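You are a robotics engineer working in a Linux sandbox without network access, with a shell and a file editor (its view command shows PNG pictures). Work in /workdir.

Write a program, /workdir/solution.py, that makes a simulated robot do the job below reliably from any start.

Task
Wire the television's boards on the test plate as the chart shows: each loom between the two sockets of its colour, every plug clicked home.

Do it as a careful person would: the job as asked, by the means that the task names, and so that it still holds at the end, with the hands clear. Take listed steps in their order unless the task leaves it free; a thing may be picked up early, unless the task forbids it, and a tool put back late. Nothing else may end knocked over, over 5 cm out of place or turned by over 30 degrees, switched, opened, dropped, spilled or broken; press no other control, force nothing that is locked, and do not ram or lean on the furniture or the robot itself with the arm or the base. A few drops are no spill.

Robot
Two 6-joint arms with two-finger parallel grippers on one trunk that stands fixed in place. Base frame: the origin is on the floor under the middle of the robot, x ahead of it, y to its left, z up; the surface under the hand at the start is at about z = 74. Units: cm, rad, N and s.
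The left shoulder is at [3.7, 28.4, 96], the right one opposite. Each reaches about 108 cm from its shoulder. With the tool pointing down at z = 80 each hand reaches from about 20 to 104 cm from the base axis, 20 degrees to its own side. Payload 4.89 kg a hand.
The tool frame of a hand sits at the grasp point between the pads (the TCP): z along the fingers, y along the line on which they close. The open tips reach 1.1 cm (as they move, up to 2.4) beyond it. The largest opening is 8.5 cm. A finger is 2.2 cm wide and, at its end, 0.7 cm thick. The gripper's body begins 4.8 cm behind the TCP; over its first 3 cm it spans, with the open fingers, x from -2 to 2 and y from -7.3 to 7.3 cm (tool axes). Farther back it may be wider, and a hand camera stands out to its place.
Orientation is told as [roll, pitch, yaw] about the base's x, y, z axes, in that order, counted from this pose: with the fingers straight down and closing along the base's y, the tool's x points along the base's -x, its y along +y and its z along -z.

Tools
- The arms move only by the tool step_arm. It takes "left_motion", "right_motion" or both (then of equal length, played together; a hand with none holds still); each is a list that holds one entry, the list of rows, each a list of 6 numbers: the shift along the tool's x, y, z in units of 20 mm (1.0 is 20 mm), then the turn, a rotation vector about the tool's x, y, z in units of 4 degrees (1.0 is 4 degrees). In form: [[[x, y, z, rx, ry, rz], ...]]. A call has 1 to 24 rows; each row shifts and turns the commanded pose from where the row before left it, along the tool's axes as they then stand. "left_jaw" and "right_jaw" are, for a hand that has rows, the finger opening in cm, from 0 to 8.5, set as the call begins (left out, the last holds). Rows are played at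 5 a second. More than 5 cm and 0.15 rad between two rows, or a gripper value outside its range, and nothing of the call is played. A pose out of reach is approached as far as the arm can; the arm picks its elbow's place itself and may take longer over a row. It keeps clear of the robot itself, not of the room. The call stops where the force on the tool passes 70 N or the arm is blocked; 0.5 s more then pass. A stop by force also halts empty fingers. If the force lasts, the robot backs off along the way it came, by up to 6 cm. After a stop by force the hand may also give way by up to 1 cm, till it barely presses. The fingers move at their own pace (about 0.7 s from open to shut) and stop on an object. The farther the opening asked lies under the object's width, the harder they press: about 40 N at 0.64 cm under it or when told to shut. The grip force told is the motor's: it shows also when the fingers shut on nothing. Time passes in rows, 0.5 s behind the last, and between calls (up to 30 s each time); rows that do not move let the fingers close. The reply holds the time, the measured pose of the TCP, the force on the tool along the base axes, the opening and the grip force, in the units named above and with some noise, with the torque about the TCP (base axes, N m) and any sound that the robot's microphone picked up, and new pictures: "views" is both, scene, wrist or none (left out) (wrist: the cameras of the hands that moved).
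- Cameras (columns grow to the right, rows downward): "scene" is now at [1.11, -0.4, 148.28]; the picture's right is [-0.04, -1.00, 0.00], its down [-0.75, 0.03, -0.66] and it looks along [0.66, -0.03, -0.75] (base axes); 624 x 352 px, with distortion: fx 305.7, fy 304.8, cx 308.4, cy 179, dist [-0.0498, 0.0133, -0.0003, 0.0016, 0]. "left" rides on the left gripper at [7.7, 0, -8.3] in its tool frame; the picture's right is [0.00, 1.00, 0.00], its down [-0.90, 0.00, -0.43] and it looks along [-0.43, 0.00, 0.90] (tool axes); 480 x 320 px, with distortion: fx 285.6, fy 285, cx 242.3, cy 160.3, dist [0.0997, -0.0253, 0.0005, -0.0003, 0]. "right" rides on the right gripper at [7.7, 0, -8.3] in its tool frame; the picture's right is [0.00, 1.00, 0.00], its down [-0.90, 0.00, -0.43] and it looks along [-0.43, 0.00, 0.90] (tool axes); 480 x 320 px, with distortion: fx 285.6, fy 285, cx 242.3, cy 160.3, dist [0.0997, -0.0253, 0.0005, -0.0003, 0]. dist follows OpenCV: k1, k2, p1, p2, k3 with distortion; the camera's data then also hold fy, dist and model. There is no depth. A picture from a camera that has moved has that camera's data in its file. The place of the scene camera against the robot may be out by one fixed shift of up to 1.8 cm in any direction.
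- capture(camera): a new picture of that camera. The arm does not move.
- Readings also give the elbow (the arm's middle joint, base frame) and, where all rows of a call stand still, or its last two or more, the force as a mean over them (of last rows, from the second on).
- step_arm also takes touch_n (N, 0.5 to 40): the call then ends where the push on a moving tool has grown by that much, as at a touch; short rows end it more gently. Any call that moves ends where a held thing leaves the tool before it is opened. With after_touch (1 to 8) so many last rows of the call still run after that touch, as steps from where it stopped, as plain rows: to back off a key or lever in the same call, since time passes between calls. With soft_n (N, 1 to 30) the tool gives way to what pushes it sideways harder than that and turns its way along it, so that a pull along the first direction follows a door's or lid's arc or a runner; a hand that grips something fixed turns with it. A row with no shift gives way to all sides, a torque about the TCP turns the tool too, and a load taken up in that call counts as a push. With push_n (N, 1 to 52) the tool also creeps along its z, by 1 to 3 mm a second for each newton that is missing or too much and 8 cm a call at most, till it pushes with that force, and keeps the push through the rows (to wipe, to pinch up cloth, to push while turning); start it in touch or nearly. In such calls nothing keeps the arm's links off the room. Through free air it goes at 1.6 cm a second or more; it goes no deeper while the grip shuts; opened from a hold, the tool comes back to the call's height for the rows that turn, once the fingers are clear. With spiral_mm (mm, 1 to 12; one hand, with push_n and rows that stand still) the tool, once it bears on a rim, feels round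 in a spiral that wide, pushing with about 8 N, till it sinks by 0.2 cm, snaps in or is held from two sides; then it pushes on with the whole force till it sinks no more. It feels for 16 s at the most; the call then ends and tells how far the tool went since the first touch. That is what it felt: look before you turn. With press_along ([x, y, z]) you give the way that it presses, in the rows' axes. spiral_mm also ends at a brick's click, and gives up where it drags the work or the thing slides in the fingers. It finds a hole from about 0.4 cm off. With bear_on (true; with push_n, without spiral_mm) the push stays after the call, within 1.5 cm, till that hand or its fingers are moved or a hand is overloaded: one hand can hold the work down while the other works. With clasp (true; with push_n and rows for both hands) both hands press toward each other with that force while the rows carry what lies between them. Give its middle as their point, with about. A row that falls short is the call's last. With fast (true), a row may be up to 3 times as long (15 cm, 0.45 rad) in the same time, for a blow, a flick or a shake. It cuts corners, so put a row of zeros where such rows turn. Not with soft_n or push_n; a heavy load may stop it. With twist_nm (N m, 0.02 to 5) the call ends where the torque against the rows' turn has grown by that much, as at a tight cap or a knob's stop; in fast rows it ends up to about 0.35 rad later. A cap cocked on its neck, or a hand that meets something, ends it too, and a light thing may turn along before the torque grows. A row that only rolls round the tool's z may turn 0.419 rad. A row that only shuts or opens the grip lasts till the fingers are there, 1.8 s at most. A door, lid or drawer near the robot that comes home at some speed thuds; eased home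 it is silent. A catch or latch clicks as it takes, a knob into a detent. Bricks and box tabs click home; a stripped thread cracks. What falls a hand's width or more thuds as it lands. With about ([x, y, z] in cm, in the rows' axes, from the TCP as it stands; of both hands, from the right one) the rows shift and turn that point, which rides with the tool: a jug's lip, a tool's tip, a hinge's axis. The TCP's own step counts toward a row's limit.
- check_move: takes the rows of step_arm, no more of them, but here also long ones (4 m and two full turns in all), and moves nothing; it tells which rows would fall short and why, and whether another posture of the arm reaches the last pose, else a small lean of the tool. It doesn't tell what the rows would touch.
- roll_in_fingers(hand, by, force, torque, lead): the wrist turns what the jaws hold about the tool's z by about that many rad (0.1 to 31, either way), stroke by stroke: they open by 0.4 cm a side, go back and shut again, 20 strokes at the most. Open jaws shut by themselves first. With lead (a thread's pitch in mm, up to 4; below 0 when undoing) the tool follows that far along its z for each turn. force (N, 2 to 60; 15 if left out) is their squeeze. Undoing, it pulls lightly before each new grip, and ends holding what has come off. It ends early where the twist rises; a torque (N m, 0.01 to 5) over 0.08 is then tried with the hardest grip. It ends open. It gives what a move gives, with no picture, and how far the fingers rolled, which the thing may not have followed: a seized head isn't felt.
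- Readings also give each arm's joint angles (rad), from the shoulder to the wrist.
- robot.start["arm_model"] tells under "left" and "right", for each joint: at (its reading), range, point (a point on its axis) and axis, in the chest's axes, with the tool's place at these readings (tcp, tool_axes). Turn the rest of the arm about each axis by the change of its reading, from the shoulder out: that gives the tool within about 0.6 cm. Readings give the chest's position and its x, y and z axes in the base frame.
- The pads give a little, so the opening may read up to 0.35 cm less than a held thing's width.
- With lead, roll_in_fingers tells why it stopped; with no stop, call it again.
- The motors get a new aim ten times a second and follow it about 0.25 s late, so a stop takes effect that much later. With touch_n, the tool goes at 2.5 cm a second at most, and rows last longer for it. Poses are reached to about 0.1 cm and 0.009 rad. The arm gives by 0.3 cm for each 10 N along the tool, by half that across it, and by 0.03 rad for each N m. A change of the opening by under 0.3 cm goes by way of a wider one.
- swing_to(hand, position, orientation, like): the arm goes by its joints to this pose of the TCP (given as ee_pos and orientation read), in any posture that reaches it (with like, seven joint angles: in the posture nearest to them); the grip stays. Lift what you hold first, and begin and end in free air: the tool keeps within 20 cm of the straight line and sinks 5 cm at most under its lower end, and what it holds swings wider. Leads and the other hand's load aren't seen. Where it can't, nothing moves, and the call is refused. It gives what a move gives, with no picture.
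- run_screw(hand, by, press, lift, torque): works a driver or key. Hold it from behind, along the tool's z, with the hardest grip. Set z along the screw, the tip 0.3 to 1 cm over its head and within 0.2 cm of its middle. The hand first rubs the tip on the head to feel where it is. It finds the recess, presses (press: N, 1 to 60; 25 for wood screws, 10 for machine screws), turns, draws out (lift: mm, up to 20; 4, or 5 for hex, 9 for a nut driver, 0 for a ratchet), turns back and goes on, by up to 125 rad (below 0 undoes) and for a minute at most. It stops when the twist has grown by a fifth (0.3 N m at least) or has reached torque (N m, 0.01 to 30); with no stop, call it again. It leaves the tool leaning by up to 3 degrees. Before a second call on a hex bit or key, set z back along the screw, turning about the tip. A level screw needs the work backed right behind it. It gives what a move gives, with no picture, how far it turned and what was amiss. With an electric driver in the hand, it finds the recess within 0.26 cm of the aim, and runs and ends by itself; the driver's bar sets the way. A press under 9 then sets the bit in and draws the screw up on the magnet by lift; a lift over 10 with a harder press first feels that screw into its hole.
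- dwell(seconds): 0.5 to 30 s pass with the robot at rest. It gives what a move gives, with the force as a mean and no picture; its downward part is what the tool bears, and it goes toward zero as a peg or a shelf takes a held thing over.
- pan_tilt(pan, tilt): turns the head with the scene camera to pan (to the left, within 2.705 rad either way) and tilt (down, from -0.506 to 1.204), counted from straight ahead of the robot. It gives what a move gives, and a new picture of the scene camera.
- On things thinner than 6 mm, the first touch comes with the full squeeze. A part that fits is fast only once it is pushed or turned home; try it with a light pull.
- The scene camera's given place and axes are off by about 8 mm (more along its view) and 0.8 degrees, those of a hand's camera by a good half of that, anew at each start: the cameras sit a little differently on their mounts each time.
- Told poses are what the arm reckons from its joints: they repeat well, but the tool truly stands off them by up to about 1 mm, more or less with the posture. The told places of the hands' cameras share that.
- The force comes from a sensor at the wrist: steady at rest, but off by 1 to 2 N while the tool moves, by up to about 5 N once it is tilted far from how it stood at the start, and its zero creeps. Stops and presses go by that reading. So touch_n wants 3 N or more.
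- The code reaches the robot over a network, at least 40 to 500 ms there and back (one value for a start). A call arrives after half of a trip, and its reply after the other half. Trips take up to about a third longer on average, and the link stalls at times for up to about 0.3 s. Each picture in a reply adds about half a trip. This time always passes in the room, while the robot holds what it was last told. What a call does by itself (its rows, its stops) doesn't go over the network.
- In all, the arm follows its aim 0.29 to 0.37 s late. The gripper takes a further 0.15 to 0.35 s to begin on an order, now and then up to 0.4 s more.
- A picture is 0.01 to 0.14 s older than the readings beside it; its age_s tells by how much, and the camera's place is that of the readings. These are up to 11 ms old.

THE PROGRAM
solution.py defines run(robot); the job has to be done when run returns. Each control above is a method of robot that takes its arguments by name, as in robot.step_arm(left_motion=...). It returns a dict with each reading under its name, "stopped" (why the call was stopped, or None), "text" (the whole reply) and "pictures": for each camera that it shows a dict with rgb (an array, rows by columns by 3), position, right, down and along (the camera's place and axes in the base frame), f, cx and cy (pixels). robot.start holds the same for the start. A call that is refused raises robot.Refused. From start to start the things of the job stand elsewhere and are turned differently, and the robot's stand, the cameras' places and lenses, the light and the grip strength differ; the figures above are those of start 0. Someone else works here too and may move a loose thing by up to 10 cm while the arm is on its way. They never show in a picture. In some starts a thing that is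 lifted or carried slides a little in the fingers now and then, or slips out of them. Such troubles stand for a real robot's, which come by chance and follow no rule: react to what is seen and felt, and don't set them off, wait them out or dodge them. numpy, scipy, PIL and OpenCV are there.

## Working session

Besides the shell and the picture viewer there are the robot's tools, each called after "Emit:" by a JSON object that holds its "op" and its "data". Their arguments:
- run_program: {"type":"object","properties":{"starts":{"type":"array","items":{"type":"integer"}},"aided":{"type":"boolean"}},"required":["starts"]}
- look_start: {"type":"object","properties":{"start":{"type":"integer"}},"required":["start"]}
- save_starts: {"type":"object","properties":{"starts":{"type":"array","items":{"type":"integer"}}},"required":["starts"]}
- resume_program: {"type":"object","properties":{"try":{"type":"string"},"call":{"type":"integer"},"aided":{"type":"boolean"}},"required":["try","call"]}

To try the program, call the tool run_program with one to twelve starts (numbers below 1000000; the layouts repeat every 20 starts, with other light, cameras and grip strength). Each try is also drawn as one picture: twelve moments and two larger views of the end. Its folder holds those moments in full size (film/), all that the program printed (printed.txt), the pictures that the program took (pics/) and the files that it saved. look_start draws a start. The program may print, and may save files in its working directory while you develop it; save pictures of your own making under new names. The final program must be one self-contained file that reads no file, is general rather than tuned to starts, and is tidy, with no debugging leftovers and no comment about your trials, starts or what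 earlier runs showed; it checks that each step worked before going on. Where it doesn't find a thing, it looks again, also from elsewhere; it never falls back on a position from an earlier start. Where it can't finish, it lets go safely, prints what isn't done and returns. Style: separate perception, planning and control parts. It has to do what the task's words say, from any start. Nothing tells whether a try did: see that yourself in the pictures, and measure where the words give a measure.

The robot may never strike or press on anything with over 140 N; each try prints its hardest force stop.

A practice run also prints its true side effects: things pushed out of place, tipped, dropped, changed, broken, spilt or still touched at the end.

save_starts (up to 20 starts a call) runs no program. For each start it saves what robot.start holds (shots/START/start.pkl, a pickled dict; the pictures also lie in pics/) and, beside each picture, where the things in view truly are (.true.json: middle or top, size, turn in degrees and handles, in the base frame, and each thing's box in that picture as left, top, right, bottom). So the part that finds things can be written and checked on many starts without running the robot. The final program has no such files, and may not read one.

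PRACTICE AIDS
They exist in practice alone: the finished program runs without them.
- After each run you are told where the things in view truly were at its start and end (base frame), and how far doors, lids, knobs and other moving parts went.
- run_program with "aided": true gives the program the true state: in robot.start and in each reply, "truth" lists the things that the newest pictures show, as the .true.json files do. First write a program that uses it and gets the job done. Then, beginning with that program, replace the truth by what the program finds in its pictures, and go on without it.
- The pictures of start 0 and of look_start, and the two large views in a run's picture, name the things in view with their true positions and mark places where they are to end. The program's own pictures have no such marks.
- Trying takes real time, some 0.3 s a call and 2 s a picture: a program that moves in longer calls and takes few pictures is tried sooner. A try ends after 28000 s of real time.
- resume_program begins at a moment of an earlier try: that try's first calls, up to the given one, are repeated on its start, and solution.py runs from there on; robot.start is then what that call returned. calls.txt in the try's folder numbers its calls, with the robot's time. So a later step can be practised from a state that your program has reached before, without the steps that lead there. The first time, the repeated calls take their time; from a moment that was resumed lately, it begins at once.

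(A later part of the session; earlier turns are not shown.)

```bash
cd /workdir && cat src/g_job.py; cat dev.py
```

```text
# =============================================================================================
# THE JOB
# =============================================================================================

# Views of the sockets for the left hand, mirrored for the right: target, distance, yaw, lean.
SURVEY_VIEWS = (((0, 4, 2.5), 30, 0, 0), ((-4, 6, 2.5), 18, 0, 30),
                ((2, 6, 2.5), 19, -35, 0), ((0, 7, 2.5), 20, 90, -55))
# The spots, left of the plate, round which the table is looked over; mirrored for the right.
TABLE_SPOTS = ((-4, 28), (-20, 14), (8, 40))
LOOKING_JAW = 4.0
STEPS_PER_TURN, MOST_TURNS = 10, 12


class Bench:
    """What is known of the plate, the chart and the looms."""

    def __init__(self, plate, chart):
        self.survey, self.chart = Survey(plate), chart
        self.home = set()   # (colour, index) of the sockets with a plug clicked home
        self.lying = {}     # colour: the Loom, while neither plug is home
        self.loose = {}     # colour: the pose of the other plug, while one is home
        self.sway = {}      # colour: the side to which its arch leans
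        self.misses = []    # the tool poses of grasps that have failed

    @property
    def plate(self):
        return self.survey.plate

    def seat(self, colour, k):
        return seat_pose(self.plate, colour, k)

    def empty(self, colour):
        return [k for k in (0, 1) if (colour, k) not in self.home]

    def room(self, without=None):
        """All that is in the way, but for the loose parts of the loom `without`."""
        boxes = fixed_boxes(self.plate, self.chart)
        boxes += [plug_box(colour, self.seat(colour, k)) for colour, k in self.home]
        leads, arches = [], []
        for colour in SOCKETS:
            empty = self.empty(colour)
            if colour == without:
                continue
            if not empty:
                sway = 6 * self.sway.get(colour, 0) * self.plate.R[:, 1]
                arches.append(lead_between(self.seat(colour, 0), self.seat(colour, 1), sway))
            elif len(empty) == 1 and colour in self.loose:
                boxes.append(plug_box(colour, self.loose[colour]))
                arches.append(lead_between(self.seat(colour, 1 - empty[0]), self.loose[colour]))
            elif colour in self.lying:
                boxes += [plug_box(colour, plug) for plug in self.lying[colour].plugs]
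                leads.append(self.lying[colour].lead)
        return Room(self.plate.p[2], boxes, leads, arches, self.misses)


class Job:
    """The steps of the work.  Each checks itself and raises Trouble if it did not work."""

    def __init__(self, robot):
        self.robot, self.bench = robot, None
        readings = dict(robot.start)
        self.arms = {hand: Arm(robot, hand, readings) for hand in HANDS}
        self.models = {colour: PlugModel(colour) for colour in SOCKETS}
        self.worker = {colour: self.arm_for(pair[0][1]) for colour, pair in SOCKETS.items()}
        self.last_held = {}     # colour: where the loom was when it was last let go
        self.untangled = []     # the looms, once for each step that was taken to free them
        self.tried = {}         # colour: the places where its second plug has been set down anew

    def arm_for(self, side):
        return self.arms["left" if side > 0 else "right"]

    def both_arms(self, colour):
        return self.worker[colour], self.arm_for(-self.worker[colour].side)

    # ----- moving an empty hand -------------------------------------------------------------

    def park(self, arm):
        spot = Pose(np.array([50, 56 * arm.side, TABLE_Z + 34]), TOOL_DOWN)
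        if arm.aim.gap(spot)[0] > 1:
            arm.go_towards([raised(arm.aim, TABLE_Z + TRAVEL_HEIGHT + 4, arm.side), spot], jaw=WIDE_OPEN)

    def way_to(self, arm, goal, jaw):
        """Waypoints to a pose, once the other arm is out of the way."""
        self.park(self.arm_for(-arm.side))
        return self.bench.room().route(arm.aim, goal, max(jaw, arm.jaw), arm.side)

    def travel(self, arm, goal, jaw):
        arm.go(self.way_to(arm, goal, jaw), jaw=jaw, rest=2)

    def withdraw(self, arm, jaw, room=None):
        """Open the fingers and draw the hand back.  A wrist near its stop is then unwound, high up."""
        arm.set_jaw(jaw)
        arm.go_towards((room or self.bench.room()).way_out(arm.aim, jaw), step=1.2)
        if abs(arm.winding) > 2.4:
            high = raised(arm.aim, TABLE_Z + TRAVEL_HEIGHT, arm.side)
            arm.go_towards([high, high.nudged([0, 0, 0, 0, 0, -math.copysign(1.5, arm.winding)])])

    # ----- looking --------------------------------------------------------------------------

    def view(self, arm):
        return View(arm.picture(), self.bench.survey.mount[arm.hand])

    def view_from(self, arm, pose, jaw=WIDE_OPEN):
        self.travel(arm, pose, jaw)
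        return self.view(arm)

    def views_from(self, arm, poses, jaw):
        """Views from those of the poses that are in reach."""
        for pose in poses:
            if arm.reaches(self.way_to(arm, pose, jaw)):
                yield self.view_from(arm, pose, jaw)

    def find_bench(self):
        """Find the plate and the chart, then fix the plate and the hand cameras by the sockets."""
        for arm in self.arms.values():
            self.park(arm)
        pan, tilt = self.robot.start["head pan, tilt"]
        for to_left, down in ((0, 0), (0, -0.15), (0.4, 0), (-0.4, 0), (0, 0.2)):
            scene = View(self.robot.pan_tilt(pan=pan + to_left, tilt=min(tilt + down, 1.2))["pictures"]["scene"])
            plate = find_plate(scene)
            if plate:
                self.bench = Bench(plate, find_chart(scene, plate))
                if self.bench.chart:
                    break
        if not self.bench:
            raise Trouble("the test plate is nowhere to be seen")
        survey = self.bench.survey
        for arm in self.arms.values():
            for k, (target, distance, yaw, lean) in enumerate(SURVEY_VIEWS):
                target = survey.plate.apply(np.multiply(target, [1, arm.side, 1]))
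                view = self.view_from(arm, camera_pose(target, distance, tool_axes(yaw * arm.side, lean)))
                plate = align_plate(view, survey.plate, 7) if k == 0 else survey.plate
                if not survey.sightings:
                    survey.plate = plate
                survey.add(arm.hand, view, spot_mouths(view, plate, 0.9))
                survey.solve()
            if survey.count(arm.hand) < 2:
                raise Trouble(f"the {arm.hand} hand's camera does not make out the sockets")

    def look_over(self, arm, spot):
        """Note the looms that lie flat on the table round a spot on this arm's side of the plate."""
        bench = self.bench
        target = bench.plate.apply([spot[0], spot[1] * arm.side, PLUG_HALF_THICK])
        for view in self.views_from(arm, [camera_pose(target, 40, tool_axes(90 * arm.side, -25.5))], WIDE_OPEN):
            points = level_grid(Pose(target, bench.plate.R), np.arange(-32, 32, 0.3), np.arange(-24, 24, 0.3))
            points = points[view.shows(view.project(points), 8) & beside_plate(bench.plate, points)]
            if bench.chart:
                points = points[~behind_chart(view, bench.plate @ bench.chart, points)]
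            for colour in (colour for colour in SOCKETS if len(bench.empty(colour)) == 2):
                loom = find_loom(self.models[colour], view, clear_of_cloth([view], bench.plate, colour, points))
                known = bench.lying.get(colour)
                if loom and (not known or self.worker[colour] is arm or loom.merit > known.merit):
                    bench.lying[colour], self.worker[colour] = loom, arm

    def loose_plugs(self, colour, views, centre, reach):
        """Fits of this colour's loose plugs within `reach` of `centre`, the best first."""
        room, steps = self.bench.room(colour), np.arange(-reach, reach, 0.3)
        ground = Pose(np.append(centre[:2], room.table), np.eye(3))
        points = np.vstack([level_grid(ground, steps, steps, z).reshape(-1, 3) for z in np.arange(0.5, 6.5, 0.3)])
        points = clear_of_cloth(views, self.bench.plate, colour, points)
        fits = find_anyhow(self.models[colour], views, points, room.table, lambda places: room.box_gap(places) > 0.33)
        return [fit for fit in fits if fit[1] > FAIR_FIT]

    def look_closely(self, arm, colour, centre):
        """The loose plug at about `centre`, or None, and the views that show it."""
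        views = []
        for view in self.views_from(arm, viewpoints(self.bench.room(), centre, LOOKING_JAW), LOOKING_JAW):
            views.append(view)
            plug, score = max(self.loose_plugs(colour, views, centre, 4), default=(None, 0),
                              key=lambda fit: min(fit[1], SURE_FIT) - 0.01 * np.linalg.norm(fit[0].p - centre))
            if len(views) == 3 or score > SURE_FIT:
                return plug, views
        return None, views

    def search(self, arm, colour, centres, wanted):
        """Loose plugs in any attitude, sought from high up round one centre after another."""
        found = []
        for centre in centres:
            centre = np.append(centre[:2], self.bench.plate.p[2] + 2)
            poses = [camera_pose(centre, 35, tool_axes(yaw, 3)) for yaw in (-75, -25, 25, 75)]
            found += self.loose_plugs(colour, list(self.views_from(arm, poses, WIDE_OPEN)), centre, 15)
            found = distinct_fits(found)[:wanted]
            if len(found) == wanted and found[-1][1] > SURE_FIT:
                break
        if len(found) < wanted:
            raise Trouble("a plug is nowhere to be seen")
        return [plug for plug, _ in found]

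    def find_loose_loom(self, colour):
        """A loom that is not plugged in: looked for flat on the table, then anywhere and in any attitude."""
        bench, (arm, other_arm) = self.bench, self.both_arms(colour)
        before = bench.lying.pop(colour, None)
        centres = [self.last_held.pop(colour)] if colour in self.last_held else []
        looks = [(arm, TABLE_SPOTS[0])] if centres else itertools.product((arm, other_arm), TABLE_SPOTS)
        for look in looks:
            self.look_over(*look)
            if colour in bench.lying:
                return bench.lying[colour]
        centres += [before.plugs[0].p] if before else []
        centres += [bench.plate.apply([x, y * arm.side, 0]) for y in (5, 30) for x in (-14, 10)]
        plugs = self.search(arm, colour, centres, 2)
        bench.lying[colour], self.last_held[colour] = Loom(tuple(plugs), lead_between(*plugs), FAIR_FIT), plugs[0].p
        return bench.lying[colour]

    def inspect(self):
        """Look at the wired sockets; those without a plug down in them no longer count as done."""
        bench = self.bench
        for arm in self.arms.values():
            arm.heard.clear()
            sockets = [(colour, k) for colour, k in bench.home if SOCKETS[colour][0][1] * arm.side > 0]
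            target = bench.plate.apply([0, 8 * arm.side, 3])
            poses = [camera_pose(target, 33, tool_axes(yaw, 12)) for yaw in (-20, 20)] if sockets else []
            views = list(self.views_from(arm, poses, WIDE_OPEN))
            mouths = set().union(*(spot_mouths(view, bench.plate, 0.4, sockets) for view in views))
            for colour, k in sockets:
                seat = bench.seat(colour, k)
                heights = [height_in_socket(self.models[colour], view, seat)[0] for view in views]
                if (colour, k) in mouths or min(heights, default=0) > 0.35:
                    bench.home.remove((colour, k))
                    bench.loose[colour], self.last_held[colour] = seat.shifted(0.7 * Z), seat.p

    # ----- handling -------------------------------------------------------------------------

    def close_on(self, arm, plug, grasp):
        """From the start of the run-up, take a plug.

        A touch counts only if it is felt twice.  Fingers that meet the table early go on along it.
        """
        tool = plug @ grasp.hold
        try:
            arm.go([backed(tool, 1.5)], step=1.5, jaw=grasp.jaw, rest=2)
            touches = all(arm.pose.gap(tool)[0] > 0.3 and arm.creep_to(tool) for _ in range(2))
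            if touches and arm.pose.p[2] < tool.p[2] + 0.35 and arm.pose.gap(tool)[0] > 0.3:
                arm.creep_to(at_height(tool, arm.pose.p[2] + 0.03))
            if arm.pose.gap(tool)[0] > 0.45:
                raise Trouble("the fingers met something short of the plug")
            arm.grip(grasp.width)
        except Trouble:
            self.bench.misses.append(tool)
            raise

    def press_home(self, arm, colour, k, held, spiral_mm):
        """Press the held plug down.  It is home if it clicks, or is both felt and seen to be at its seat."""
        seat = self.bench.seat(colour, k)
        if not arm.press_down(spiral_mm):
            height, score = height_in_socket(self.models[colour], self.view(arm), seat)
            if height > 0.12 or score < FAIR_FIT or (arm.pose @ held).p[2] > seat.p[2] + 0.15:
                return False
        self.bench.home.add((colour, k))
        return True

    def plug_in(self, arm, colour, k, grasp):
        """Click the held plug, which hangs over its socket, home."""
        model, seat, held = self.models[colour], self.bench.seat(colour, k), grasp.hold.inverse()
        spread = HELD_SPREAD if abs(held.R[1, 1]) > 0.5 else HELD_BY_FACES_SPREAD
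        for spiral_mm, ahead in ((4, 0), (6, 0), (6, 0.3), (6, -0.3)):
            arm.go([seat.shifted(HOVER * Z) @ held.inverse()], step=1, rest=2)
            if not arm.held_width:
                raise Trouble("the plug has slipped out of the fingers")
            seen, score = model.refine([self.view(arm)], arm.pose @ held, spread)
            if score > FAIR_FIT:
                held = arm.pose.inverse() @ seen
            arm.go([seat.shifted(0.9 * Z + ahead * X) @ held.inverse()], step=1, rest=2)
            if self.press_home(arm, colour, k, held, spiral_mm):
                return
        raise Trouble("the plug does not click home")

    def shift_plug(self, colour, views, room, moves):
        """Move a plug by its lead, in the best way that either arm can follow.  Returns where to."""
        lead, refused = trace_lead(views, colour, moves[0].start, 5.0), []
        for grasp, path in shift_plans(room, lead, moves):
            tools = [pose @ grasp.hold for pose in path]
            if any(tools[0].gap(first)[1] + tools[-1].gap(last)[1] < 0.2 for first, *_, last in refused):
                continue
            for arm in self.both_arms(colour):
                if arm.reaches(self.way_to(arm, backed(tools[0]), grasp.jaw) + tools):
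                    self.travel(arm, backed(tools[0]), grasp.jaw)
                    self.close_on(arm, path[0], grasp)
                    arm.go(tools[1:3] + [tools[3].shifted(Z)], step=1.0, angle=0.08)
                    arm.creep_to(tools[3])
< truncated lines 281-326 >
...osely(arm, colour, loom.plugs[end].p)
                room = bench.room(colour).plus([plug_box(colour, loom.plugs[~end])])
                moves = plug and unhooking_moves(room, face_up(plug), loom.lead[under[end]], other_lead)
                if moves:
                    self.shift_plug(colour, views, room, moves)
            else:
                self.wire(other)
            return True
        return False

    def plan_first(self, arm, colour, plug, twin, stand):
        """(grasp, tool poses that stand the loom up, tool poses that carry it), all in reach; or None."""
        room, seat = self.bench.room(colour), self.bench.seat(colour, 0)
        if not lies_ready(plug, twin, room.table):
            return None
        for grasp, rise in pick_plans(room, colour, plug, twin, seat):
            tool = plug @ grasp.hold
            way_in = self.way_to(arm, backed(tool), grasp.jaw) + [tool]
            routes = carry_routes(room, rise[-1], seat, stand, grasp)
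            rise = [pose @ grasp.hold for pose in rise]
            for route in routes[:4] if arm.reaches(way_in + rise) else ():
                route = [pose @ grasp.hold for pose in route]
                if arm.reaches(way_in + rise + route):
                    return grasp, rise, route
        return None

    def first_plug(self, colour):
        """Take a loom from the table, stand one plug beside the far socket and click the other into it."""
        bench, model = self.bench, self.models[colour]
        loom = self.find_loose_loom(colour)
        arm, room, seat = self.worker[colour], bench.room(colour), bench.seat(colour, 0)
        if self.untangle(arm, colour):
            return
        stand = choose_stand(room, colour, seat, bench.seat(colour, 1))
        plug, twin = lead_plug(loom.plugs, stand)
        plan = self.plan_first(arm, colour, plug, twin, stand)
        if plan:
            view = self.view_from(arm, backed(plug @ plan[0].hold), 6.0)
            (plug, score), (twin, _) = (model.refine([view], pose, LYING_SPREAD) for pose in (plug, twin))
            plug = plug if score > FAIR_FIT else self.look_closely(arm, colour, plug.p)[0]
            if not plug:
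                raise Trouble("the loom is no longer where it was")
            plug = face_up(plug)
            plan = self.plan_first(arm, colour, plug, twin, stand)
        if not plan:
            self.lay_ready(arm, colour, (plug, twin), stand)
            return
        grasp, rise, route = plan
        try:
            self.close_on(arm, plug, grasp)
            arm.go(rise[:2], step=1.0, angle=0.08)
            arm.go(rise[2:] + route[:3], step=2.0, angle=0.08, rest=5)
            arm.go(route[3:], step=1.0)
            self.plug_in(arm, colour, 0, grasp)
        finally:
            self.last_held[colour] = arm.aim.p
        bench.loose[colour], bench.sway[colour] = stand_pose(room, colour, seat, stand), math.copysign(1, stand[1])
        self.withdraw(arm, grasp.jaw)

    def plan_second(self, colour, plug, seat):
        """(arm, the plug's pose as it is taken, grasp, tool poses to over the socket), all in reach; or None."""
        room = self.bench.room(colour)
        for pose, kind in ways_to_take(plug, seat):
            grasp = best_grasp(room, pose, seat, body_grasps(colour, kind))
            if grasp:
                tool, *route = (at @ grasp.hold for at in [pose] + fetch_route(room, pose, seat, grasp))
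                for arm in self.both_arms(colour):
                    if arm.reaches(self.way_to(arm, backed(tool), grasp.jaw) + [tool] + route):
                        return arm, pose, grasp, route
        return None

    def set_down_anew(self, colour, views, plug, seated, seat):
        """Stand up or lay aside a second plug that cannot be taken; by preference where it has not been put before."""
        room, tried = self.bench.room(colour), self.tried.setdefault(colour, [])
        stand = stand_pose(room, colour, seated, choose_stand(room, colour, seated, seat))
        moves = [*standing_moves(plug, seated, stand), *itertools.islice(lying_moves(room, colour, plug, seated), 12)]
        moves = [replace(move, cost=move.cost + sum(math.dist(move.goal.p, p) < 1.5 for p in tried)) for move in moves]
        own_lead = [lead_between(seated, plug)[:15]]
        own_lead += [lead_between(seated, stand, sway * X)[:24] for sway in (-4, 0, 4)]
        self.bench.loose[colour] = self.shift_plug(colour, views, room.plus(arches=own_lead), moves)
        tried.append(self.bench.loose[colour].p)

    def second_plug(self, colour):
        """Fetch a loom's loose plug and click it into the empty socket."""
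        bench, model, arm = self.bench, self.models[colour], self.worker[colour]
        k = bench.empty(colour)[0]
        seat, seated = bench.seat(colour, k), bench.seat(colour, 1 - k)
        plug, views = self.look_closely(arm, colour, bench.loose[colour].p)
        if not plug:
            centres = [(seated.p + bench.loose[colour].p) / 2] + [seated.p + 14 * way for way in (-X, Y, -Y, X)]
            bench.loose[colour], = self.search(arm, colour, centres, 1)
            return
        bench.loose[colour] = plug
        plan = self.plan_second(colour, plug, seat)
        if plan:
            arm, pose, grasp, _ = plan
            views.append(self.view_from(arm, backed(pose @ grasp.hold), LOOKING_JAW))
            plug, score = model.refine(views if len(views) == 3 else model.clearest(views, plug), plug, NEAR_SPREAD)
            if score < FAIR_FIT or model.shown(views[-1], plug) < NO_FIT:
                bench.misses.append(pose @ grasp.hold)
                raise Trouble("the second plug is no longer where it was")
            plan = self.plan_second(colour, plug, seat)
        if not plan:
            self.set_down_anew(colour, views, plug, seated, seat)
            return
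        arm, plug, grasp, route = plan
        self.close_on(arm, plug, grasp)
        in_mouth = np.all(abs(seat.local(plug.p)) < [0.3, 0.3, 0.6])
        if not (in_mouth and self.press_home(arm, colour, k, grasp.hold.inverse(), 2)):
            arm.go(route, step=1.2, angle=0.08)
            self.plug_in(arm, colour, k, grasp)
        self.withdraw(arm, grasp.jaw)

    # ----- the order of the work ------------------------------------------------------------

    def let_go(self):
        """Put back what is held, higher up if it now hangs by its lead, and draw the hand away."""
        for arm in self.arms.values():
            with contextlib.suppress(Trouble):
                if arm.jaw == 0 and arm.opening > 0.2:
                    arm.retrace(0 if arm.held_width else 3.5)
            with contextlib.suppress(Trouble):
                if arm.jaw == 0 or arm.aim.p[2] < TABLE_Z + 8:
                    self.withdraw(arm, arm.jaw or min(max(arm.opening + 1.0, 2.0), WIDE_OPEN))

    def attempt(self, step, *details):
        """Do a step.  If it fails, or a fit or a plan within it breaks down, say why and let go."""
        try:
            step(*details)
        except (Trouble, self.robot.Refused, ValueError, IndexError) as trouble:
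            print(*details, trouble, sep=": ")
            self.let_go()

    def wire(self, colour):
        """Take the step that is due on a loom, again and again, till both its plugs are home."""
        for _ in range(STEPS_PER_TURN):
            empty = self.bench.empty(colour)
            if empty:
                self.attempt(self.first_plug if len(empty) == 2 else self.second_plug, colour)

    def unwired(self):
        return [colour for colour in SOCKETS if not self.bench or self.bench.empty(colour)]

    def do(self):
        """Wire loom after loom.  One that comes out again goes first, one that fails goes last."""
        self.find_bench()
        queue = list(SOCKETS)
        for _ in range(MOST_TURNS):
            colour = queue.pop(0)
            self.wire(colour)
            if self.bench.empty(colour):
                queue.append(colour)
            if not queue or any("pop" in sound for arm in self.arms.values() for sound in arm.heard):
                self.attempt(self.inspect)
                queue = [colour for colour in self.unwired() if colour not in queue] + queue
            if not queue:
                return

    def stand_back(self):
        self.let_go()
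        for arm in self.arms.values():
            with contextlib.suppress(Trouble):
                self.park(arm)


def run(robot):
    job = Job(robot)
    try:
        job.attempt(job.do)
    finally:
        job.stand_back()
        unwired = job.unwired()
        print("Not done, the looms: " + ", ".join(unwired) if unwired else "All five looms are wired.")


# ---------------------------------------------------------------- development wrapper
import pickle, time as _time, traceback
np.set_printoptions(formatter={'float':lambda x:('%.2f'%x).replace('-0.00','0').replace('0.00','0')},linewidth=200)
LOG=open('log.txt','w')
def log(*a): print(*a,file=LOG,flush=True)
class Spy:
    def __init__(s,robot):
        s.robot=robot; s.start=robot.start; s.Refused=robot.Refused; s.truth=robot.start.get('truth'); s.n=0; s.tag=''; s.job=None
    def __getattr__(s,name):
        f=getattr(s.robot,name)
        def g(**kw):
            r=f(**kw); s.n+=1
            if r.get('truth'): s.truth=r['truth']
            if name=='step_arm':
                ex=[l for l in r['text'].split('\n') if not l.startswith(('left_','right_','chest','head pan','time','left joints','right joints'))]
                ex=[e for e in ex if not e.startswith(('the left tool went','the right tool went','heard: snap','stops so far')) and 'it sank and bears' not in e]
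                if ex: log('      [%d]'%s.n,[e[:220] for e in ex])
            if name=='check_move' and 'short' in r['text']: log('      [%d] check:'%s.n,r['text'][:160].replace('\n',' '))
            for c,p in (r.get('pictures') or {}).items():
                q=dict(p); q['tag']=s.tag; q['cam']=c; q['truth']=r.get('truth'); j=s.job; b=j and j.bench
                if b: q.update(plate=(b.plate.p,b.plate.R),mount=dict(b.survey.mount),chart=b.chart and (b.chart.p,b.chart.R),home=set(b.home),sway=dict(b.sway),loose={k:(v.p,v.R) for k,v in b.loose.items()},tool=c in j.arms and (j.arms[c].pose.p,j.arms[c].pose.R))
                pickle.dump(q,open('p%03d_%s.pkl'%(s.n,s.tag),'wb'))
            return r
        return g
    def things(s,pre):
        t=s.truth or []
        t=t['things'] if isinstance(t,dict) else t
        return [x for x in t if x['name'].startswith(pre)]
SPY=None
Arm.force=property(lambda s:np.array(s.readings[s.hand+'_wrist_force'],float))
def show(v):
    if isinstance(v,Pose):
        P=SPY.job.bench.plate if SPY.job.bench else Pose(np.zeros(3),np.eye(3))
        return 'P(%s a%s n%s)'%(P.local(v.p),P.R.T@v.R[:,2],P.R.T@v.R[:,0])
    if isinstance(v,Grasp): return 'G(slant%.0f at%s play%.2f c%.2f)'%(np.degrees(np.arcsin(np.clip(v.hold.R[2,2],-1,1))),v.hold.apply([0,0,finger_reach(v.width)]),v.play,v.cost)
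    if isinstance(v,Arm): return v.hand
    if isinstance(v,(list,tuple)): return '['+' '.join(show(x) for x in v[:4])+']'
    if isinstance(v,float): return '%.2f'%v
    if isinstance(v,(str,int,bool,type(None))): return str(v)
    if isinstance(v,np.ndarray) and v.size<7: return str(v)
    return '.'
class T(tuple):
    def __new__(c,*a): return tuple.__new__(c,a)
    def __repr__(s): return '%s y%.0f t%.0f'%s
def tell(c):
    P=SPY.job.bench.plate
    return [T(P.local(x['centre']),x['yaw'],x['tilt']) for x in SPY.things(c+' plug')]
def wrap(cls,name,tag=True,ret=True,args=True):
    f=getattr(cls,name)
    def g(self,*a,**k):
        old=SPY.tag; c=[x for x in a if isinstance(x,str)]
        if tag: SPY.tag=(c[0][0]+'_' if c else '')+name
        if args: log('[%d] %s'%(SPY.n,name),*([show(x) for x in a] if name!='shift_plug' else [len(a[3])]))
        try: r=f(self,*a,**k)
        except Trouble as t: log('   TROUBLE in',name,t); raise
        finally: SPY.tag=old
        if ret and r is not None: log('   %s ->'%name,show(r))
        if name in('look_closely','search') and SPY.truth: log('   truth',tell(c[0]))
        if name in('shift_plug',) and SPY.truth: SPY.capture(camera='scene'); log('   truth',tell(c[0]))
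        if name=='inspect': log('   missing',[(c,k) for c in SOCKETS for k in self.bench.empty(c)])
        if name=='plug_in' and SPY.truth: log('   truth',tell(c[0]))
        if name=='close_on': log('   opening %.2f off'%a[0].opening,a[0].pose.p-(a[1]@a[2].hold).p)
        if name=='find_bench': log('   plate',(b:=self.bench).plate.p,np.degrees(rotvec_of(b.plate.R)[2]).round(2),'chart',b.chart and b.chart.p,[len(x[2]) for x in b.survey.sightings])
        return r
    setattr(cls,name,g)
for _n in 'find_bench look_closely search close_on plug_in shift_plug lay_ready untangle set_down_anew first_plug second_plug let_go inspect'.split():
    if hasattr(Job,_n): wrap(Job,_n)
wrap(Job,'look_over',args=False)
_wo=Room.way_out
def _way_out(self,tool,o):
    r=_wo(self,tool,o)
    if len(r)>1: log('   way_out',len(r),r[-2].p-tool.p,'tool z',tool.R[:,2])
    return r
Room.way_out=_way_out
_pf=Job.plan_first
def _plan_first(self,arm,c,plug,twin,stand):
    r=_pf(self,arm,c,plug,twin,stand); log('   plan_first',show(plug),'twin',plug.local(twin.p),stand,r and 'swing %.0f top %.0f'%(np.degrees(np.arccos(np.clip(plug.R[:,2]@(r[1][1]@r[0].hold.inverse()).R[:,0],-1,1))),r[2][0].p[2]-76)); return r
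Job.plan_first=_plan_first
_go=Arm.go
def _go2(self,waypoints,**k):
    if SPY.tag.endswith('first_plug') and k=={'step':1.0} and len(waypoints)==2:
        c=[c for c in SOCKETS if c[0]==SPY.tag[0]][0]; old=SPY.tag; SPY.tag=c[0]+'_hang'
        if SPY.truth: self.picture()
        SPY.tag=old; t=tell(c)
        if len(t)==2: t.sort(key=lambda x:-x[0][2]); log('   hang',t[1][0]-t[0][0],t)
    return _go(self,waypoints,**k)
Arm.go=_go2
_his=height_in_socket
def height_in_socket(m,v,seat):
    r=_his(m,v,seat); log('   height',m.colour,SPY.job.bench.plate.local(seat.p)[:2],'%.2f %.2f'%r) if r[0]>0.3 else 0; return r

_pd=Arm.press_down
def _press(self,*a):
    p=self.pose.p; r=_pd(self,*a); log('   press',a,r,'went',self.pose.p-p,'force',self.force,'opening %.2f'%self.opening); return r
Arm.press_down=_press
_rf=PlugModel.refine
def _refine(self,views,pose,spread,*a,**k):
    r=_rf(self,views,pose,spread,*a,**k)
    if traceback.extract_stack()[-2].name not in('search','find_anyhow','settled','<genexpr>'):
        d=pose.inverse()@r[0]; log('   refine %.2f by'%r[1],d.p,np.degrees(rotvec_of(d.R)).round(0),show(r[0]),'truth',[t for t in tell(self.colour) if np.linalg.norm(t[0]-SPY.job.bench.plate.local(r[0].p))<2][:1])
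    return r
PlugModel.refine=_refine
_init=Job.__init__
def _jinit(self,robot): _init(self,robot); SPY.job=self
Job.__init__=_jinit
_run=run
def run(robot):
    global SPY
    SPY=Spy(robot); t=_time.time()
    try: _run(SPY)
    finally: log('real time %.0f s'%(_time.time()-t))
```

```bash
cd /workdir && cat src/e_plan.py
```

```text
# =============================================================================================
# PLANNING
# =============================================================================================

TOOL_DOWN = np.diag([-1.0, 1.0, -1.0])
CAMERA_AT = np.array([7.7, 0.0, -8.3])
CAMERA_ALONG = unit([-0.43, 0.0, 0.90])
OTHER_FACE = Pose(np.zeros(3), turn(math.pi * Z))  # a plug is the same from both faces
WIDE_OPEN = 8.5
RUN_UP = 7.0        # the straight way to a grasp, along the fingers
HOVER = 2.5         # a held plug waits this high over its seat
TRAVEL_HEIGHT = 24.0
SHOULDER, WRIST_BEHIND, EASY_REACH = np.array([3.7, 28.4, 96.0]), 24.2, 81.0

# Kinds of grasp: the fingers' slants, and their spin about the plug (degrees).
BY_SIDES, STEEPLY = ((48, 55, 62, 70), 0), ((35, 41), 0)
BY_FACES = ((38, 48, 62), 90), ((38, 48, 62), -90)

# Where a loom's second plug can be stood, from its first socket and along the plate's axes.
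STANDS = {"blue": ((0.7, 8.3),), "green": ((0, -13.2),), "orange": ((0, -8.8),),
          "yellow": ((0, 8.5), (0, -8.0)), "red": ((-0.3, -9.0),)}
SPARE_STANDS = tuple(itertools.product((0, -3, 3, -6, 6), (-8.5, 8.5, -5.5, 5.5)))
# Seen from a plug that is held tongue-down, its twin hangs this far aside and below.
HANG_ASIDE, HANG_BELOW = 4.0, 13.6
ARCH_LIFT = 17.0    # a plug raised this high draws its fallen lead upright


def tool_axes(yaw, lean):
    """Tool axes with the fingers pointing down and, by `lean`, towards the heading `yaw` (degrees)."""
    return turn(math.radians(yaw) * Z) @ turn(-math.radians(lean) * Y) @ TOOL_DOWN


def camera_pose(target, distance, axes):
    """The tool pose with these axes from which the hand camera looks at `target`."""
    return Pose(np.asarray(target, float) - axes @ (CAMERA_ALONG * distance + CAMERA_AT), axes)


def between(start, end, step=3.0, angle=0.12):
    """Evenly spaced poses from one pose (left out) to another."""
    distance, spin = start.gap(end)
    count = max(1, math.ceil(distance / step), math.ceil(spin / angle))
    return [start.towards(end, (k + 1) / count) for k in range(count)]


def along(poses, step=3.0, angle=0.25):
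    return poses[:1] + [pose for a, b in zip(poses, poses[1:]) for pose in between(a, b, step, angle)]


def backed(tool, by=RUN_UP):
    return tool.shifted(-by * tool.R[:, 2])


def at_height(pose, z):
    return pose.shifted((z - pose.p[2]) * Z)


def raised(tool, z, side):
    """A tool pose at least this high, drawn towards the robot if the arm on that side would have to stretch."""
    tool = at_height(tool, max(tool.p[2], z))
    ahead, aside, up = backed(tool, WRIST_BEHIND).p - SHOULDER * [1, side, 1]
    return tool.shifted(-np.clip(ahead - math.sqrt(max(EASY_REACH ** 2 - aside ** 2 - up ** 2, 0)), 0, 15) * X)


def finger_reach(opening):
    """How far the fingertips stand beyond the TCP."""
    return 2.44 - 1.32 * ((opening - 1.5) / 7) ** 2


@functools.lru_cache(maxsize=None)
def hand_shape(opening):
    """The hand as balls in the tool frame, one a row: x, y, z, radius."""
    tip, gap = finger_reach(opening), opening / 2
    balls = [(0, 0, z, 3.9) for z in (-9, -12.5, -16, -19)] + [(0, 0, -23.8, 4.6)]
    balls += [(8.0, 0, -9.5, 2.1), (5.0, 0, -10, 1.2), (-5.0, 0, -8.5, 2.2)]  # camera, its stalk, the block opposite
    for sign in (-1, 1):
        balls += [(0, sign * (gap + 1.5), -3.8, 2), (0, sign * 4.9, -6.5, 2)]
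        for back, x, y in itertools.product((0, 0.4, 0.9, 1.6, 2.6), np.linspace(-1.1, 1.1, 5), (0, 0.4, 0.8)):
            balls.append((x, sign * (gap + y), tip - back, 0))
        for back, x in itertools.product((0.55, 1.0, 1.5, 2.1, 2.8, 3.5, 4.3, 5.1), (-0.9, 0, 0.9)):
            out = np.interp(back, (0.55, 1.8, 3.4, 5.1), (1.45, 1.8, 2.4, 3.1))
            balls.append((x, sign * (gap + out), tip - back, 0))
    return np.array(balls)


def box_in(frame, low, high):
    low, high = np.array(low, float), np.array(high, float)
    return Pose(frame.apply((low + high) / 2), frame.R), (high - low) / 2


def plug_box(colour, plug):
    half = PLUG_WIDTH[colour] / 2
    return box_in(plug, (-PLUG_HALF_THICK, -half, PLUG_BACK), (PLUG_HALF_THICK, half, PLUG_TIP))


def lead_between(first, second, sway=np.zeros(3)):
    """Points along the curve that a lead takes between its two plugs."""
    ends = [plug.apply(PLUG_BACK * Z) for plug in (first, second)]
    pull = 0.72 * math.sqrt(max(LEAD_LENGTH ** 2 - np.sum((ends[0] - ends[1]) ** 2), 0)) - 0.4 * np.linalg.norm(sway)
    bends = [end - pull * plug.R[:, 2] + sway for end, plug in zip(ends, (first, second))]
    t = np.linspace(0, 1, 30)[:, None]
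    return (1 - t) ** 3 * ends[0] + 3 * (1 - t) * t * ((1 - t) * bends[0] + t * bends[1]) + t ** 3 * ends[1]


def seat_pose(plate, colour, k):
    """Where a plug is when it is home in a socket."""
    return plate @ Pose(np.array(SOCKETS[colour][k]) + PLUG_FRONT * Z, plug_axes(-Z, -X))


def fixed_boxes(plate, chart):
    """The plate with all that stands on it, and the chart (or the strip where it may be)."""
    boxes = [box_in(plate, (x0, y0, -1), (x1, y1, top)) for x0, x1, y0, y1, top in PLATE_PARTS]
    for colour, _, mouth in all_sockets():
        half = np.array([SOCKET_HALF_THICK, PLUG_WIDTH[colour] / 2 + SOCKET_WALL, 0])
        boxes.append(box_in(plate, mouth - half - 2 * Z, mouth + half))
    foot = plate @ (chart or plate_pose(PLATE_HALF[0] + 3, 0, 0, 0))
    half = CHART_HALF_WIDTH + (1 if chart else 12)
    boxes.append(box_in(foot.nudged([0, 0, 0, 0, CHART_LEAN, 0]), (-0.8, -half, -1), (14, half, CHART_LENGTH + 2)))
    return boxes


class Room:
    """What the hand keeps off: the table, boxes, lying leads, arched leads (which give way) and failed grasps."""

    def __init__(self, table, boxes, leads, arches, misses):
        self.table, self.boxes, self.leads, self.arches, self.misses = table, boxes, leads, arches, misses
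        self.middles, self.axes, self.halves = map(np.array, zip(*((f.p, f.R, half) for f, half in self.boxes)))
        self.lead_tree, self.arch_tree = (cKDTree(np.vstack([[0, 0, -999], *lines])) for lines in (leads, arches))

    def plus(self, boxes=(), leads=(), arches=()):
        return Room(self.table, [*self.boxes, *boxes], [*self.leads, *leads], [*self.arches, *arches], self.misses)

    def misgiving(self, tool):
        """About 0.75 for each grasp like this that has failed, less for one from another side or a little away."""
        gaps = (backed(tool, -2).gap(backed(miss, -2)) for miss in self.misses)
        return sum(math.exp(-distance ** 2) * (0.25 + 0.5 * math.exp(-4 * angle ** 2)) for distance, angle in gaps)

    def box_gap(self, points):
        """Each point's distance from the nearest box; below zero inside one."""
        over = abs(np.einsum("nbi,bij->nbj", points[:, None] - self.middles, self.axes)) - self.halves
        return (np.linalg.norm(np.maximum(over, 0), axis=-1) + np.minimum(over.max(-1), 0)).min(1)

    def table_gap(self, points):
        """The least distance of these points from the boxes and the lying leads."""
        return float(min(self.box_gap(points).min(), self.lead_tree.query(points)[0].min()))

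    def gap(self, tools, opening):
        """The hand's least distance from firm things.  The table is well known and may just be touched."""
        shape = hand_shape(opening)
        points, radii = np.vstack([tool.apply(shape[:, :3]) for tool in tools]), np.tile(shape[:, 3], len(tools))
        gaps = np.minimum(self.box_gap(points), self.lead_tree.query(points)[0] - LEAD_RADIUS) - radii
        height = np.min(points[:, 2] - radii) - self.table
        return float(min(gaps.min(), 0.4 + min(height, 8 * height)))

    def arch_gaps(self, tools, opening):
        shape = hand_shape(opening)
        return np.array([np.min(self.arch_tree.query(tool.apply(shape[:, :3]))[0] - shape[:, 3]) for tool in tools])

    def brush(self, tools, opening):
        """How much the hand comes among the arches on its way through these poses."""
        return float(np.maximum(1.5 - self.arch_gaps(tools, opening), 0).sum())

    def free(self, tools, opening, margin):
        return self.arch_gaps(tools, opening).min() > margin and self.gap(tools, opening) > margin

    def way_out(self, tool, opening):
        """Waypoints that draw the hand back.  From under an arch it first slips out low and sideways."""
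        def trouble(way):
            tools, rising = along([tool] + way, 1.5)[2:], between(*([tool] + way)[-2:], 1.5)
            return (self.brush(rising, opening) + 0.1 * self.brush(tools, opening) + 0.3 * len(tools)
                    + 10 * max(0.5 - self.gap(tools, opening), 0))

        clear, well_clear = (tool.nudged(times * np.array([1.35, 0, -1.9, 0, 0, 0])) for times in (1, 2.5))
        beside = [clear.nudged([0, aside, 0, 0, 0, 0]) for aside in (-8, -5, 5, 8)]
        ways = [[backed(tool, RUN_UP + 2)], [well_clear, backed(well_clear, 5)]]
        return min(ways + [[clear, out, backed(out)] for out in beside], key=trouble)

    def way_down(self, goal, opening, side):
        """Waypoints from on high to a pose.  Near an arch the hand comes down farther back and moves in level."""
        behind = goal.shifted(-8 * goal.R[:, 2] * [1, 1, 0])
        direct, roundabout = ([raised(way[0], self.table + TRAVEL_HEIGHT, side)] + way
                              for way in ([goal], [behind, goal]))
        gap = self.arch_gaps(along(direct, 1.5), opening).min()
        if (gap < 2.5 and self.free(along(roundabout[:2], 1.5), opening, max(gap, 0) + 1)
                and self.free(along(roundabout[1:], 1.5), opening, max(gap - 0.3, 0.3))):
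            return roundabout
        return direct

    def route(self, start, goal, opening, side):
        """Waypoints for an empty hand: straight where that is free, else over the top."""
        if self.free(along([start, goal]), opening, 2.0):
            return [goal]
        return [raised(start, self.table + TRAVEL_HEIGHT, side)] + self.way_down(goal, opening, side)


@dataclass(frozen=True)
class Grasp:
    """The tool in the plug's frame, the width between the shut pads, and the play at each open one."""
    hold: Pose
    width: float
    play: float
    cost: float

    @property
    def jaw(self):
        return round(self.width + 2 * self.play, 2)


def slanted(tip, slant, width, spin):
    """A hold across the plug's y, the fingers slanted from its face towards its tongue; then spun about its z."""
    sin, cos = math.sin(slant), math.cos(slant)
    axes = np.array([[sin, 0, -cos], [0, 1, 0], [cos, 0, sin]])
    hold = Pose(np.array(tip) - finger_reach(width) * axes[:, 2], axes)
    return Pose(np.zeros(3), turn(math.radians(spin) * Z)) @ hold


@functools.lru_cache(maxsize=None)
def body_grasps(colour, kind=BY_SIDES):
    """Grasps by a plug's narrow sides or, with a spin, by its faces; the best first.

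    All leave the pads clear of the socket once the plug is home.
    """
    slants, spin = kind
    width, deep = (2 * PLUG_HALF_THICK, PLUG_WIDTH[colour] / 2) if spin else (PLUG_WIDTH[colour], PLUG_HALF_THICK)
    side = np.array(list(itertools.product(np.linspace(-0.9, 0.9, 10) * deep, [0], np.linspace(-1.3, 0.6, 20))))
    grasps = []
    for degrees, spare, out in itertools.product(slants, (0.4, 0.6, 0.85, 1.1),
                                                 (-0.5, -0.15, 0.2, 0.5) if spin else (0.25, 0.4, 0.48, 0.6)):
        slant = math.radians(degrees)
        tip = (out, 0, PLUG_FRONT - spare - min((deep + SOCKET_WALL - out) / math.tan(slant), 1.1 * math.cos(slant)))
        on_pad = slanted(tip, slant, width, 0).local(side)
        covered = np.mean((abs(on_pad[:, 0]) < 1.1) & (on_pad[:, 2] < finger_reach(width)))
        for play in (0.65, 0.5, 0.35):
            cost = 0.85 * (0.6 - covered) + 0.008 * abs(degrees - 55) + 2 * (0.65 - play) ** 2
            grasps.append(Grasp(slanted(tip, slant, width, spin), width, play, cost))
    return sorted(grasps, key=lambda grasp: grasp.cost)


@functools.lru_cache(maxsize=None)
def lead_grasps(behind):
    """Pinches, from all sides, of a straight lead so far behind its plug.  Shallow ones by a pad's corner are poor."""
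    grasps = []
    for degrees, spin, (deep, play, cost) in itertools.product(
            (0, 20, 35, 50), range(0, 360, 20),
            ((1.6, 0.9, 0), (0.9, 0.6, 0.15), (0.65, 0.55, 0.25), (0.4, 0.55, 0.35), (0.4, 0.35, 0.5))):
        slant = math.radians(degrees)
        tip = (1.1 * math.sin(slant) - deep, 0, PLUG_BACK - behind + 1 - 1.1 * math.cos(slant))
        hold = slanted(tip, slant, 2 * LEAD_RADIUS, spin)
        grasps.append(Grasp(hold, 2 * LEAD_RADIUS, play, cost + 0.2 * behind + 0.002 * degrees / deep ** 2))
    return grasps


def pinch_places(plug, lead):
    """(distance behind the plug, the pose that the plug would have if its lead ran straight on from there)."""
    yield 1.3, plug
    for k in (4, 6):
        way = unit(lead[k - 1] - lead[k + 1])
        axes = plug_axes(way, unit(np.cross(np.cross(way, plug.R[:, 0]), way)))
        yield k * LEAD_STEP, Pose(lead[k] + (k * LEAD_STEP - PLUG_BACK) * way, axes)


def best_grasp(room, plug, goal, grasps):
    """The grasp with the best balance of room and firmness, both at `plug` and at `goal`; or None."""
    enough, best = 0.45, (-math.inf, None)
    for grasp in grasps:
        if enough - grasp.cost <= best[0]:
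            break
        tool = plug @ grasp.hold
        gap, cost = room.gap([tool], grasp.jaw), grasp.cost + room.misgiving(tool)
        if gap > 0 and cost < grasp.cost + 1 and min(gap, enough) - cost > best[0]:
            gap = min(gap, room.gap([goal @ grasp.hold] + [backed(tool, by) for by in (1, 3, RUN_UP)], grasp.jaw))
            if gap > 0 and min(gap, enough) - cost > best[0]:
                best = (min(gap, enough) - cost, grasp)
    return best[1]


def stand_pose(room, colour, seat, stand):
    """A plug on its tongue at `stand` from a seat, let down onto what is there."""
    pose = at_height(seat.nudged([-stand[0], stand[1], 0, 0, 0, 0]), room.table + PLUG_TIP)
    corners = np.array(list(itertools.product((-0.3, 0.3), PLUG_WIDTH[colour] * np.array([-0.4, 0, 0.4]), [PLUG_TIP])))
    while room.box_gap(pose.apply(corners)).min() < 0:
        pose = pose.shifted(0.1 * Z)
    return pose


def choose_stand(room, colour, seat, other_seat):
    """A place beside `seat` from which a standing plug can be taken to the other seat."""
    def hand_at(stand):
        plug = stand_pose(room, colour, seat, stand)
        grasp = plug.p[2] < seat.p[2] + 1 and best_grasp(room, plug, other_seat, body_grasps(colour))
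        return grasp and [plug @ grasp.hold, backed(plug @ grasp.hold, 3)]

    for stand in STANDS[colour]:
        if hand_at(stand):
            return stand
    hands = {stand: hand_at(stand) for stand in SPARE_STANDS}
    return min((stand for stand in hands if hands[stand]), default=STANDS[colour][0],
               key=lambda stand: room.brush(hands[stand], 3.0) + 0.2 * math.dist(stand, STANDS[colour][0]))


def faces(plug, like):
    """The plug's two equal poses, the one whose face is nearer to `like`'s first."""
    return sorted((plug, plug @ OTHER_FACE), key=lambda pose: pose.gap(like)[1])


def righted(plug):
    """A plug that stands askew, drawn as much more upright as the closing fingers will draw it."""
    lean = math.atan2(plug.R[2, 1], -plug.R[2, 2]) if plug.R[2, 2] < -0.7 else 0
    spin = turn(math.copysign(np.clip(abs(lean) - 0.17, 0, 0.21), lean) * X)
    return plug @ Pose(0.5 * (spin @ Z - Z), spin)


def ways_to_take(plug, seat):
    """Pairs of a second plug's pose and a kind of grasp, in the order of preference."""
    for pose in faces(plug, seat):
        yield righted(pose), BY_SIDES
        yield righted(pose), STEEPLY
        yield pose, BY_FACES[int(pose.R[2, 1] < 0)]


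def face_up(plug):
    return plug if plug.R[2, 0] > 0 else plug @ OTHER_FACE


def lead_plug(plugs, stand):
    """A lying loom's plugs, first the one that, stood up, has its twin on the side of the stand."""
    first, second = map(face_up, plugs)
    aside = first.local(second.p)[1] - second.local(first.p)[1]
    return (first, second) if aside * stand[1] > 0 else (second, first)


def lies_ready(plug, twin, table):
    """Whether a loom lies on the table in a U, its plugs fairly flat and side by side."""
    _, aside, ahead = plug.local(twin.p)
    return (min(plug.R[2, 0], twin.R[2, 0]) > 0.7 and max(plug.p[2], twin.p[2]) < table + 1.5
            and plug.R[:, 2] @ twin.R[:, 2] > 0.6 and 2.5 < abs(aside) < 9 and abs(ahead) < 3.5)


def stand_up(plug, twin, swing):
    """Plug poses that raise a lying loom's U upright, close to the table, and lift it.

    The U also swings about the twin, by `swing` degrees, so that the wrist comes towards the robot.
    """
    heading = unit(plug.R[:, 2] * [1, 1, 0])
    spin = turn(math.copysign(math.radians(swing), heading[1]) * Z)
    upright = Pose(twin.p + spin @ (plug.p - twin.p) + 2.5 * Z, spin @ plug_axes(-Z, heading))
    return [plug.shifted(1.5 * Z), upright, upright.shifted(16 * Z)]


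def pick_plans(room, colour, plug, twin, seat, margin=0.5):
    """Ways to take a lying loom and stand it up, as (grasp, plug poses), the plainest first."""
    grasp = best_grasp(room.plus([plug_box(colour, twin)]), plug, seat, body_grasps(colour))
    for swing in (0, 15, 30, 45, 60) if grasp else ():
        rise = stand_up(plug, twin, swing)
        tools = along([pose @ grasp.hold for pose in rise])
        if room.free(tools, grasp.width, 0.3) and room.free(tools[4:], grasp.width, margin):
            yield grasp, rise


def carry_routes(room, start, seat, stand, grasp):
    """Plug poses from a lifted loom to over its first socket, setting the twin on its stand; the best first."""
    side = math.copysign(1, stand[1])
    over = seat.shifted(seat.R @ [-stand[0], stand[1] - side * HANG_ASIDE, 0])
    landing = [over.shifted(16 * Z), over.shifted(3.5 * Z), seat.shifted(HOVER * Z)]
    hanging = np.array([[0, side * 4.7, below] for below in np.linspace(0, HANG_BELOW + PLUG_TIP, 6)])
    routes = []
    for height, inwards in itertools.product((23, 28, 34), (0, 7, 14)):
        top = room.table + height
        route = [start, at_height(start.shifted(-inwards * X), top), at_height(over, top)]
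        poses = along(route)
        points = np.vstack([pose.apply(hanging) for pose in poses])
        gap = min(room.box_gap(points).min(), room.arch_tree.query(points)[0].min() - 2,
                  room.gap([pose @ grasp.hold for pose in poses], grasp.width))
        routes.append((0.02 * (height + inwards) - min(gap, 3.0), route[1:] + landing))
    return [route for _, route in sorted(routes, key=lambda entry: entry[0])]


def fetch_route(room, plug, seat, grasp):
    """Plug poses from where a loom's second plug stands to over its socket."""
    def trouble(route):
        poses = along(route, 1.5)
        tools = [pose @ grasp.hold for pose in poses]
        tips = np.array([pose.apply(PLUG_TIP * Z) for pose in poses])
        gap = min(room.gap(tools, grasp.width), room.box_gap(tips).min())
        return room.brush(tools, grasp.width) + 0.05 * len(poses) + 10 * max(0.8 - gap, 0)

    routes = []
    for rise, back, share in itertools.product((0.5, 3, 6), (0, 2), (0, 0.6, 1)):
        top = max(seat.p[2] + HOVER, plug.p[2] + 1.5) + rise
        corner = seat.shifted(seat.R @ [back, share * seat.local(plug.p)[1], 0])
        routes.append([at_height(plug, top), at_height(corner, top), seat.shifted(HOVER * Z)])
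    return min(routes, key=trouble)


@dataclass(frozen=True)
class Move:
    """A plug's move by its lead: from, to, how high over the table at least, and what speaks against it."""
    start: Pose
    goal: Pose
    height: float
    cost: float


def shift_plans(room, lead, moves):
    """Ways to make one of the moves, as (grasp, plug poses), the best first."""
    plans = []
    for move, behind, start in ((move, *place) for move in moves for place in pinch_places(move.start, lead)):
        top = max(start.p[2] + 1, move.goal.p[2] + 1, room.table + move.height)
        while room.box_gap(np.array([at_height(pose, top).p for pose in along([start, move.goal], 1.0)])).min() < 1.5:
            top += 0.5
        path = [start, at_height(start, top), at_height(move.goal, top), move.goal]
        for grasp in lead_grasps(behind):
            ends = [start @ grasp.hold, move.goal @ grasp.hold]
            gap = room.gap(ends, grasp.jaw) if max(tool.R[2, 2] for tool in ends) < -0.45 else 0
            if gap <= 0:
                continue
            tools = along([backed(ends[0])] + [pose @ grasp.hold for pose in path] + [backed(ends[1])], 4, 0.5)
            awkward = sum(0.3 * abs(tool.R[2, 1]) + 0.3 * max(-tool.R[0, 2], 0) + 0.1 * tool.R[0, 0] for tool in ends)
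            if room.gap(tools, grasp.jaw) > 0:
                hindrance = room.misgiving(ends[0]) + 0.05 * room.brush(tools, grasp.jaw) - min(gap, 0.6)
                plans.append((move.cost + grasp.cost + awkward + hindrance, grasp, path))
    return [plan[1:] for plan in sorted(plans, key=lambda plan: plan[0])]


def standing_moves(plug, seated, stand):
    """Moves that put a second plug back on its stand with the bend of its lead towards the seated plug."""
    side = math.copysign(1, stand.local(seated.p)[1])
    start = min(faces(plug, stand),
                key=lambda pose: pose.gap(stand)[1] - 0.25 * np.clip(side * pose.local(seated.p)[1], -4, 4))
    return [Move(start, stand.nudged([0, 0, 0, 0, 0, spin]), ARCH_LIFT, abs(spin) / 3 + 2 * (1 + plug.R[2, 2]))
            for spin in (0, -0.45, 0.45)]


def lying_moves(room, colour, plug, seated):
    """Moves that lay a fallen second plug on a level place with room for the fingers, the shortest first."""
    if plug.R[2, 2] < -0.8:
        return
    heading = unit(plug.R[:, 2] * [1, 1, 0])
    start = Pose(plug.p, plug_axes(plug.R[:, 2], np.cross(plug.R[:, 2], unit(np.cross(Z, heading)))))
    half, steps, moves = PLUG_WIDTH[colour] / 2, np.arange(-9, 9.1, 0.75), []
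    under = np.array(list(itertools.product([-PLUG_HALF_THICK - 0.1], (-half / 2, half / 2), (PLUG_BACK, PLUG_FRONT))))
    grasp = next(grasp for grasp in body_grasps(colour, STEEPLY) if grasp.play > 0.6)
    for x, y, level, spin in itertools.product(steps, steps, (0, PLATE_TOP, BOARD_Z), (0, -0.45, 0.45, -0.9, 0.9)):
        middle = np.append(plug.p[:2] + [x, y], room.table + level + PLUG_HALF_THICK)
        goal = Pose(middle, plug_axes(turn(spin * Z) @ heading, Z))
        moves.append(Move(start, goal, 0, 0.15 * math.hypot(x, y) + 0.4 * abs(spin)))
    for move in sorted(moves, key=lambda move: move.cost):
        points, tool = move.goal.apply(under), move.goal @ grasp.hold
        borne = points[0, 2] < room.table or room.box_gap(points).max() < 0
        if (borne and room.box_gap(points + 0.6 * Z).min() > 0.4 and np.linalg.norm(move.goal.p - seated.p) < 15
                and min(room.gap([tool, backed(tool)], grasp.jaw + more) for more in (0, 1)) > 0):
            yield move


def unhooking_moves(room, plug, pivot, other_lead):
    """Moves that swing a lying plug about a point of its lead to the other side of another lead."""
    moves = []
    for spin in turn(np.outer(np.radians(np.arange(-70, 71, 4)), Z)):
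        goal = Pose(pivot + spin @ (plug.p - pivot), spin @ plug.R)
        if len(crossings(np.array([plug.p, goal.p]), other_lead)) == 1:
            moves.append(Move(plug, goal, 2.0, -room.table_gap(goal.apply([-Z, Z]))))
    return sorted(moves, key=lambda move: move.cost)[:4]


def lying_places(room, plate, colour, plug, twin, stand):
    """Pairs of poses beside the plate to which a loom's plugs can be moved for picking; the nearest first."""
    aside = math.copysign(PLUG_WIDTH[colour] + 3.2, stand[1])
    side = math.copysign(1, plate.local(plug.p + twin.p - plate.p)[1])
    pairs = []
    for x, y, heading in itertools.product(np.arange(-26, 21, 1.5), np.arange(22, 37, 1.5), range(45, 136, 15)):
        tongue = turn(-side * math.radians(heading) * Z) @ X
        first = plate @ Pose(np.array([x, side * y, PLUG_HALF_THICK]), plug_axes(tongue, Z))
        pairs.append((first, first.shifted(aside * first.R[:, 1])))
    if lies_ready(plug, plug.shifted(aside * plug.R[:, 1]), room.table):
        pairs.append((plug, plug.shifted(aside * plug.R[:, 1])))
    if lies_ready(twin, twin.shifted(aside * twin.R[:, 1]), room.table):
        pairs.append((twin.shifted(-aside * twin.R[:, 1]), twin))

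    def effort(pair):
        return sum(np.linalg.norm(new.p - old.p) + 5 * np.linalg.norm(new.R[:, 2] - old.R[:, 2])
                   for new, old in zip(pair, (plug, twin)))

    for first, second in sorted(pairs, key=effort):
        middles, lead = np.array([first.p, second.p]), lead_between(first, second)
        if min(room.table_gap(middles) - 3.0, room.table_gap(lead) - 0.8) > 0:
            plan = next(pick_plans(room, colour, first, second, seat_pose(plate, colour, 0), 1.5), None)
            if plan:
                yield (first, second), plan


def viewpoints(room, target, opening):
    """Free tool poses that show `target`: low and near ones first, each well apart from the one before."""
    options = []
    for yaw, (distance, lean) in itertools.product(range(-75, 76, 15), ((23, 30), (28, 20), (33, 5))):
        pose = camera_pose(target, distance, tool_axes(yaw, lean))
        if room.free([pose], opening, 1.5):
            options.append((0.1 * distance + 0.015 * abs(abs(yaw) - 25), pose))
    taken = []
    while options:
        def worth(option):
            sight = option[1].R @ CAMERA_ALONG
            apart = min((math.acos(min(1.0, sight @ other.R @ CAMERA_ALONG)) for other in taken), default=0)
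            return 4 * min(apart, 0.8) - option[0]

        taken.append(options.pop(max(range(len(options)), key=lambda k: worth(options[k])))[1])
        yield taken[-1]
```

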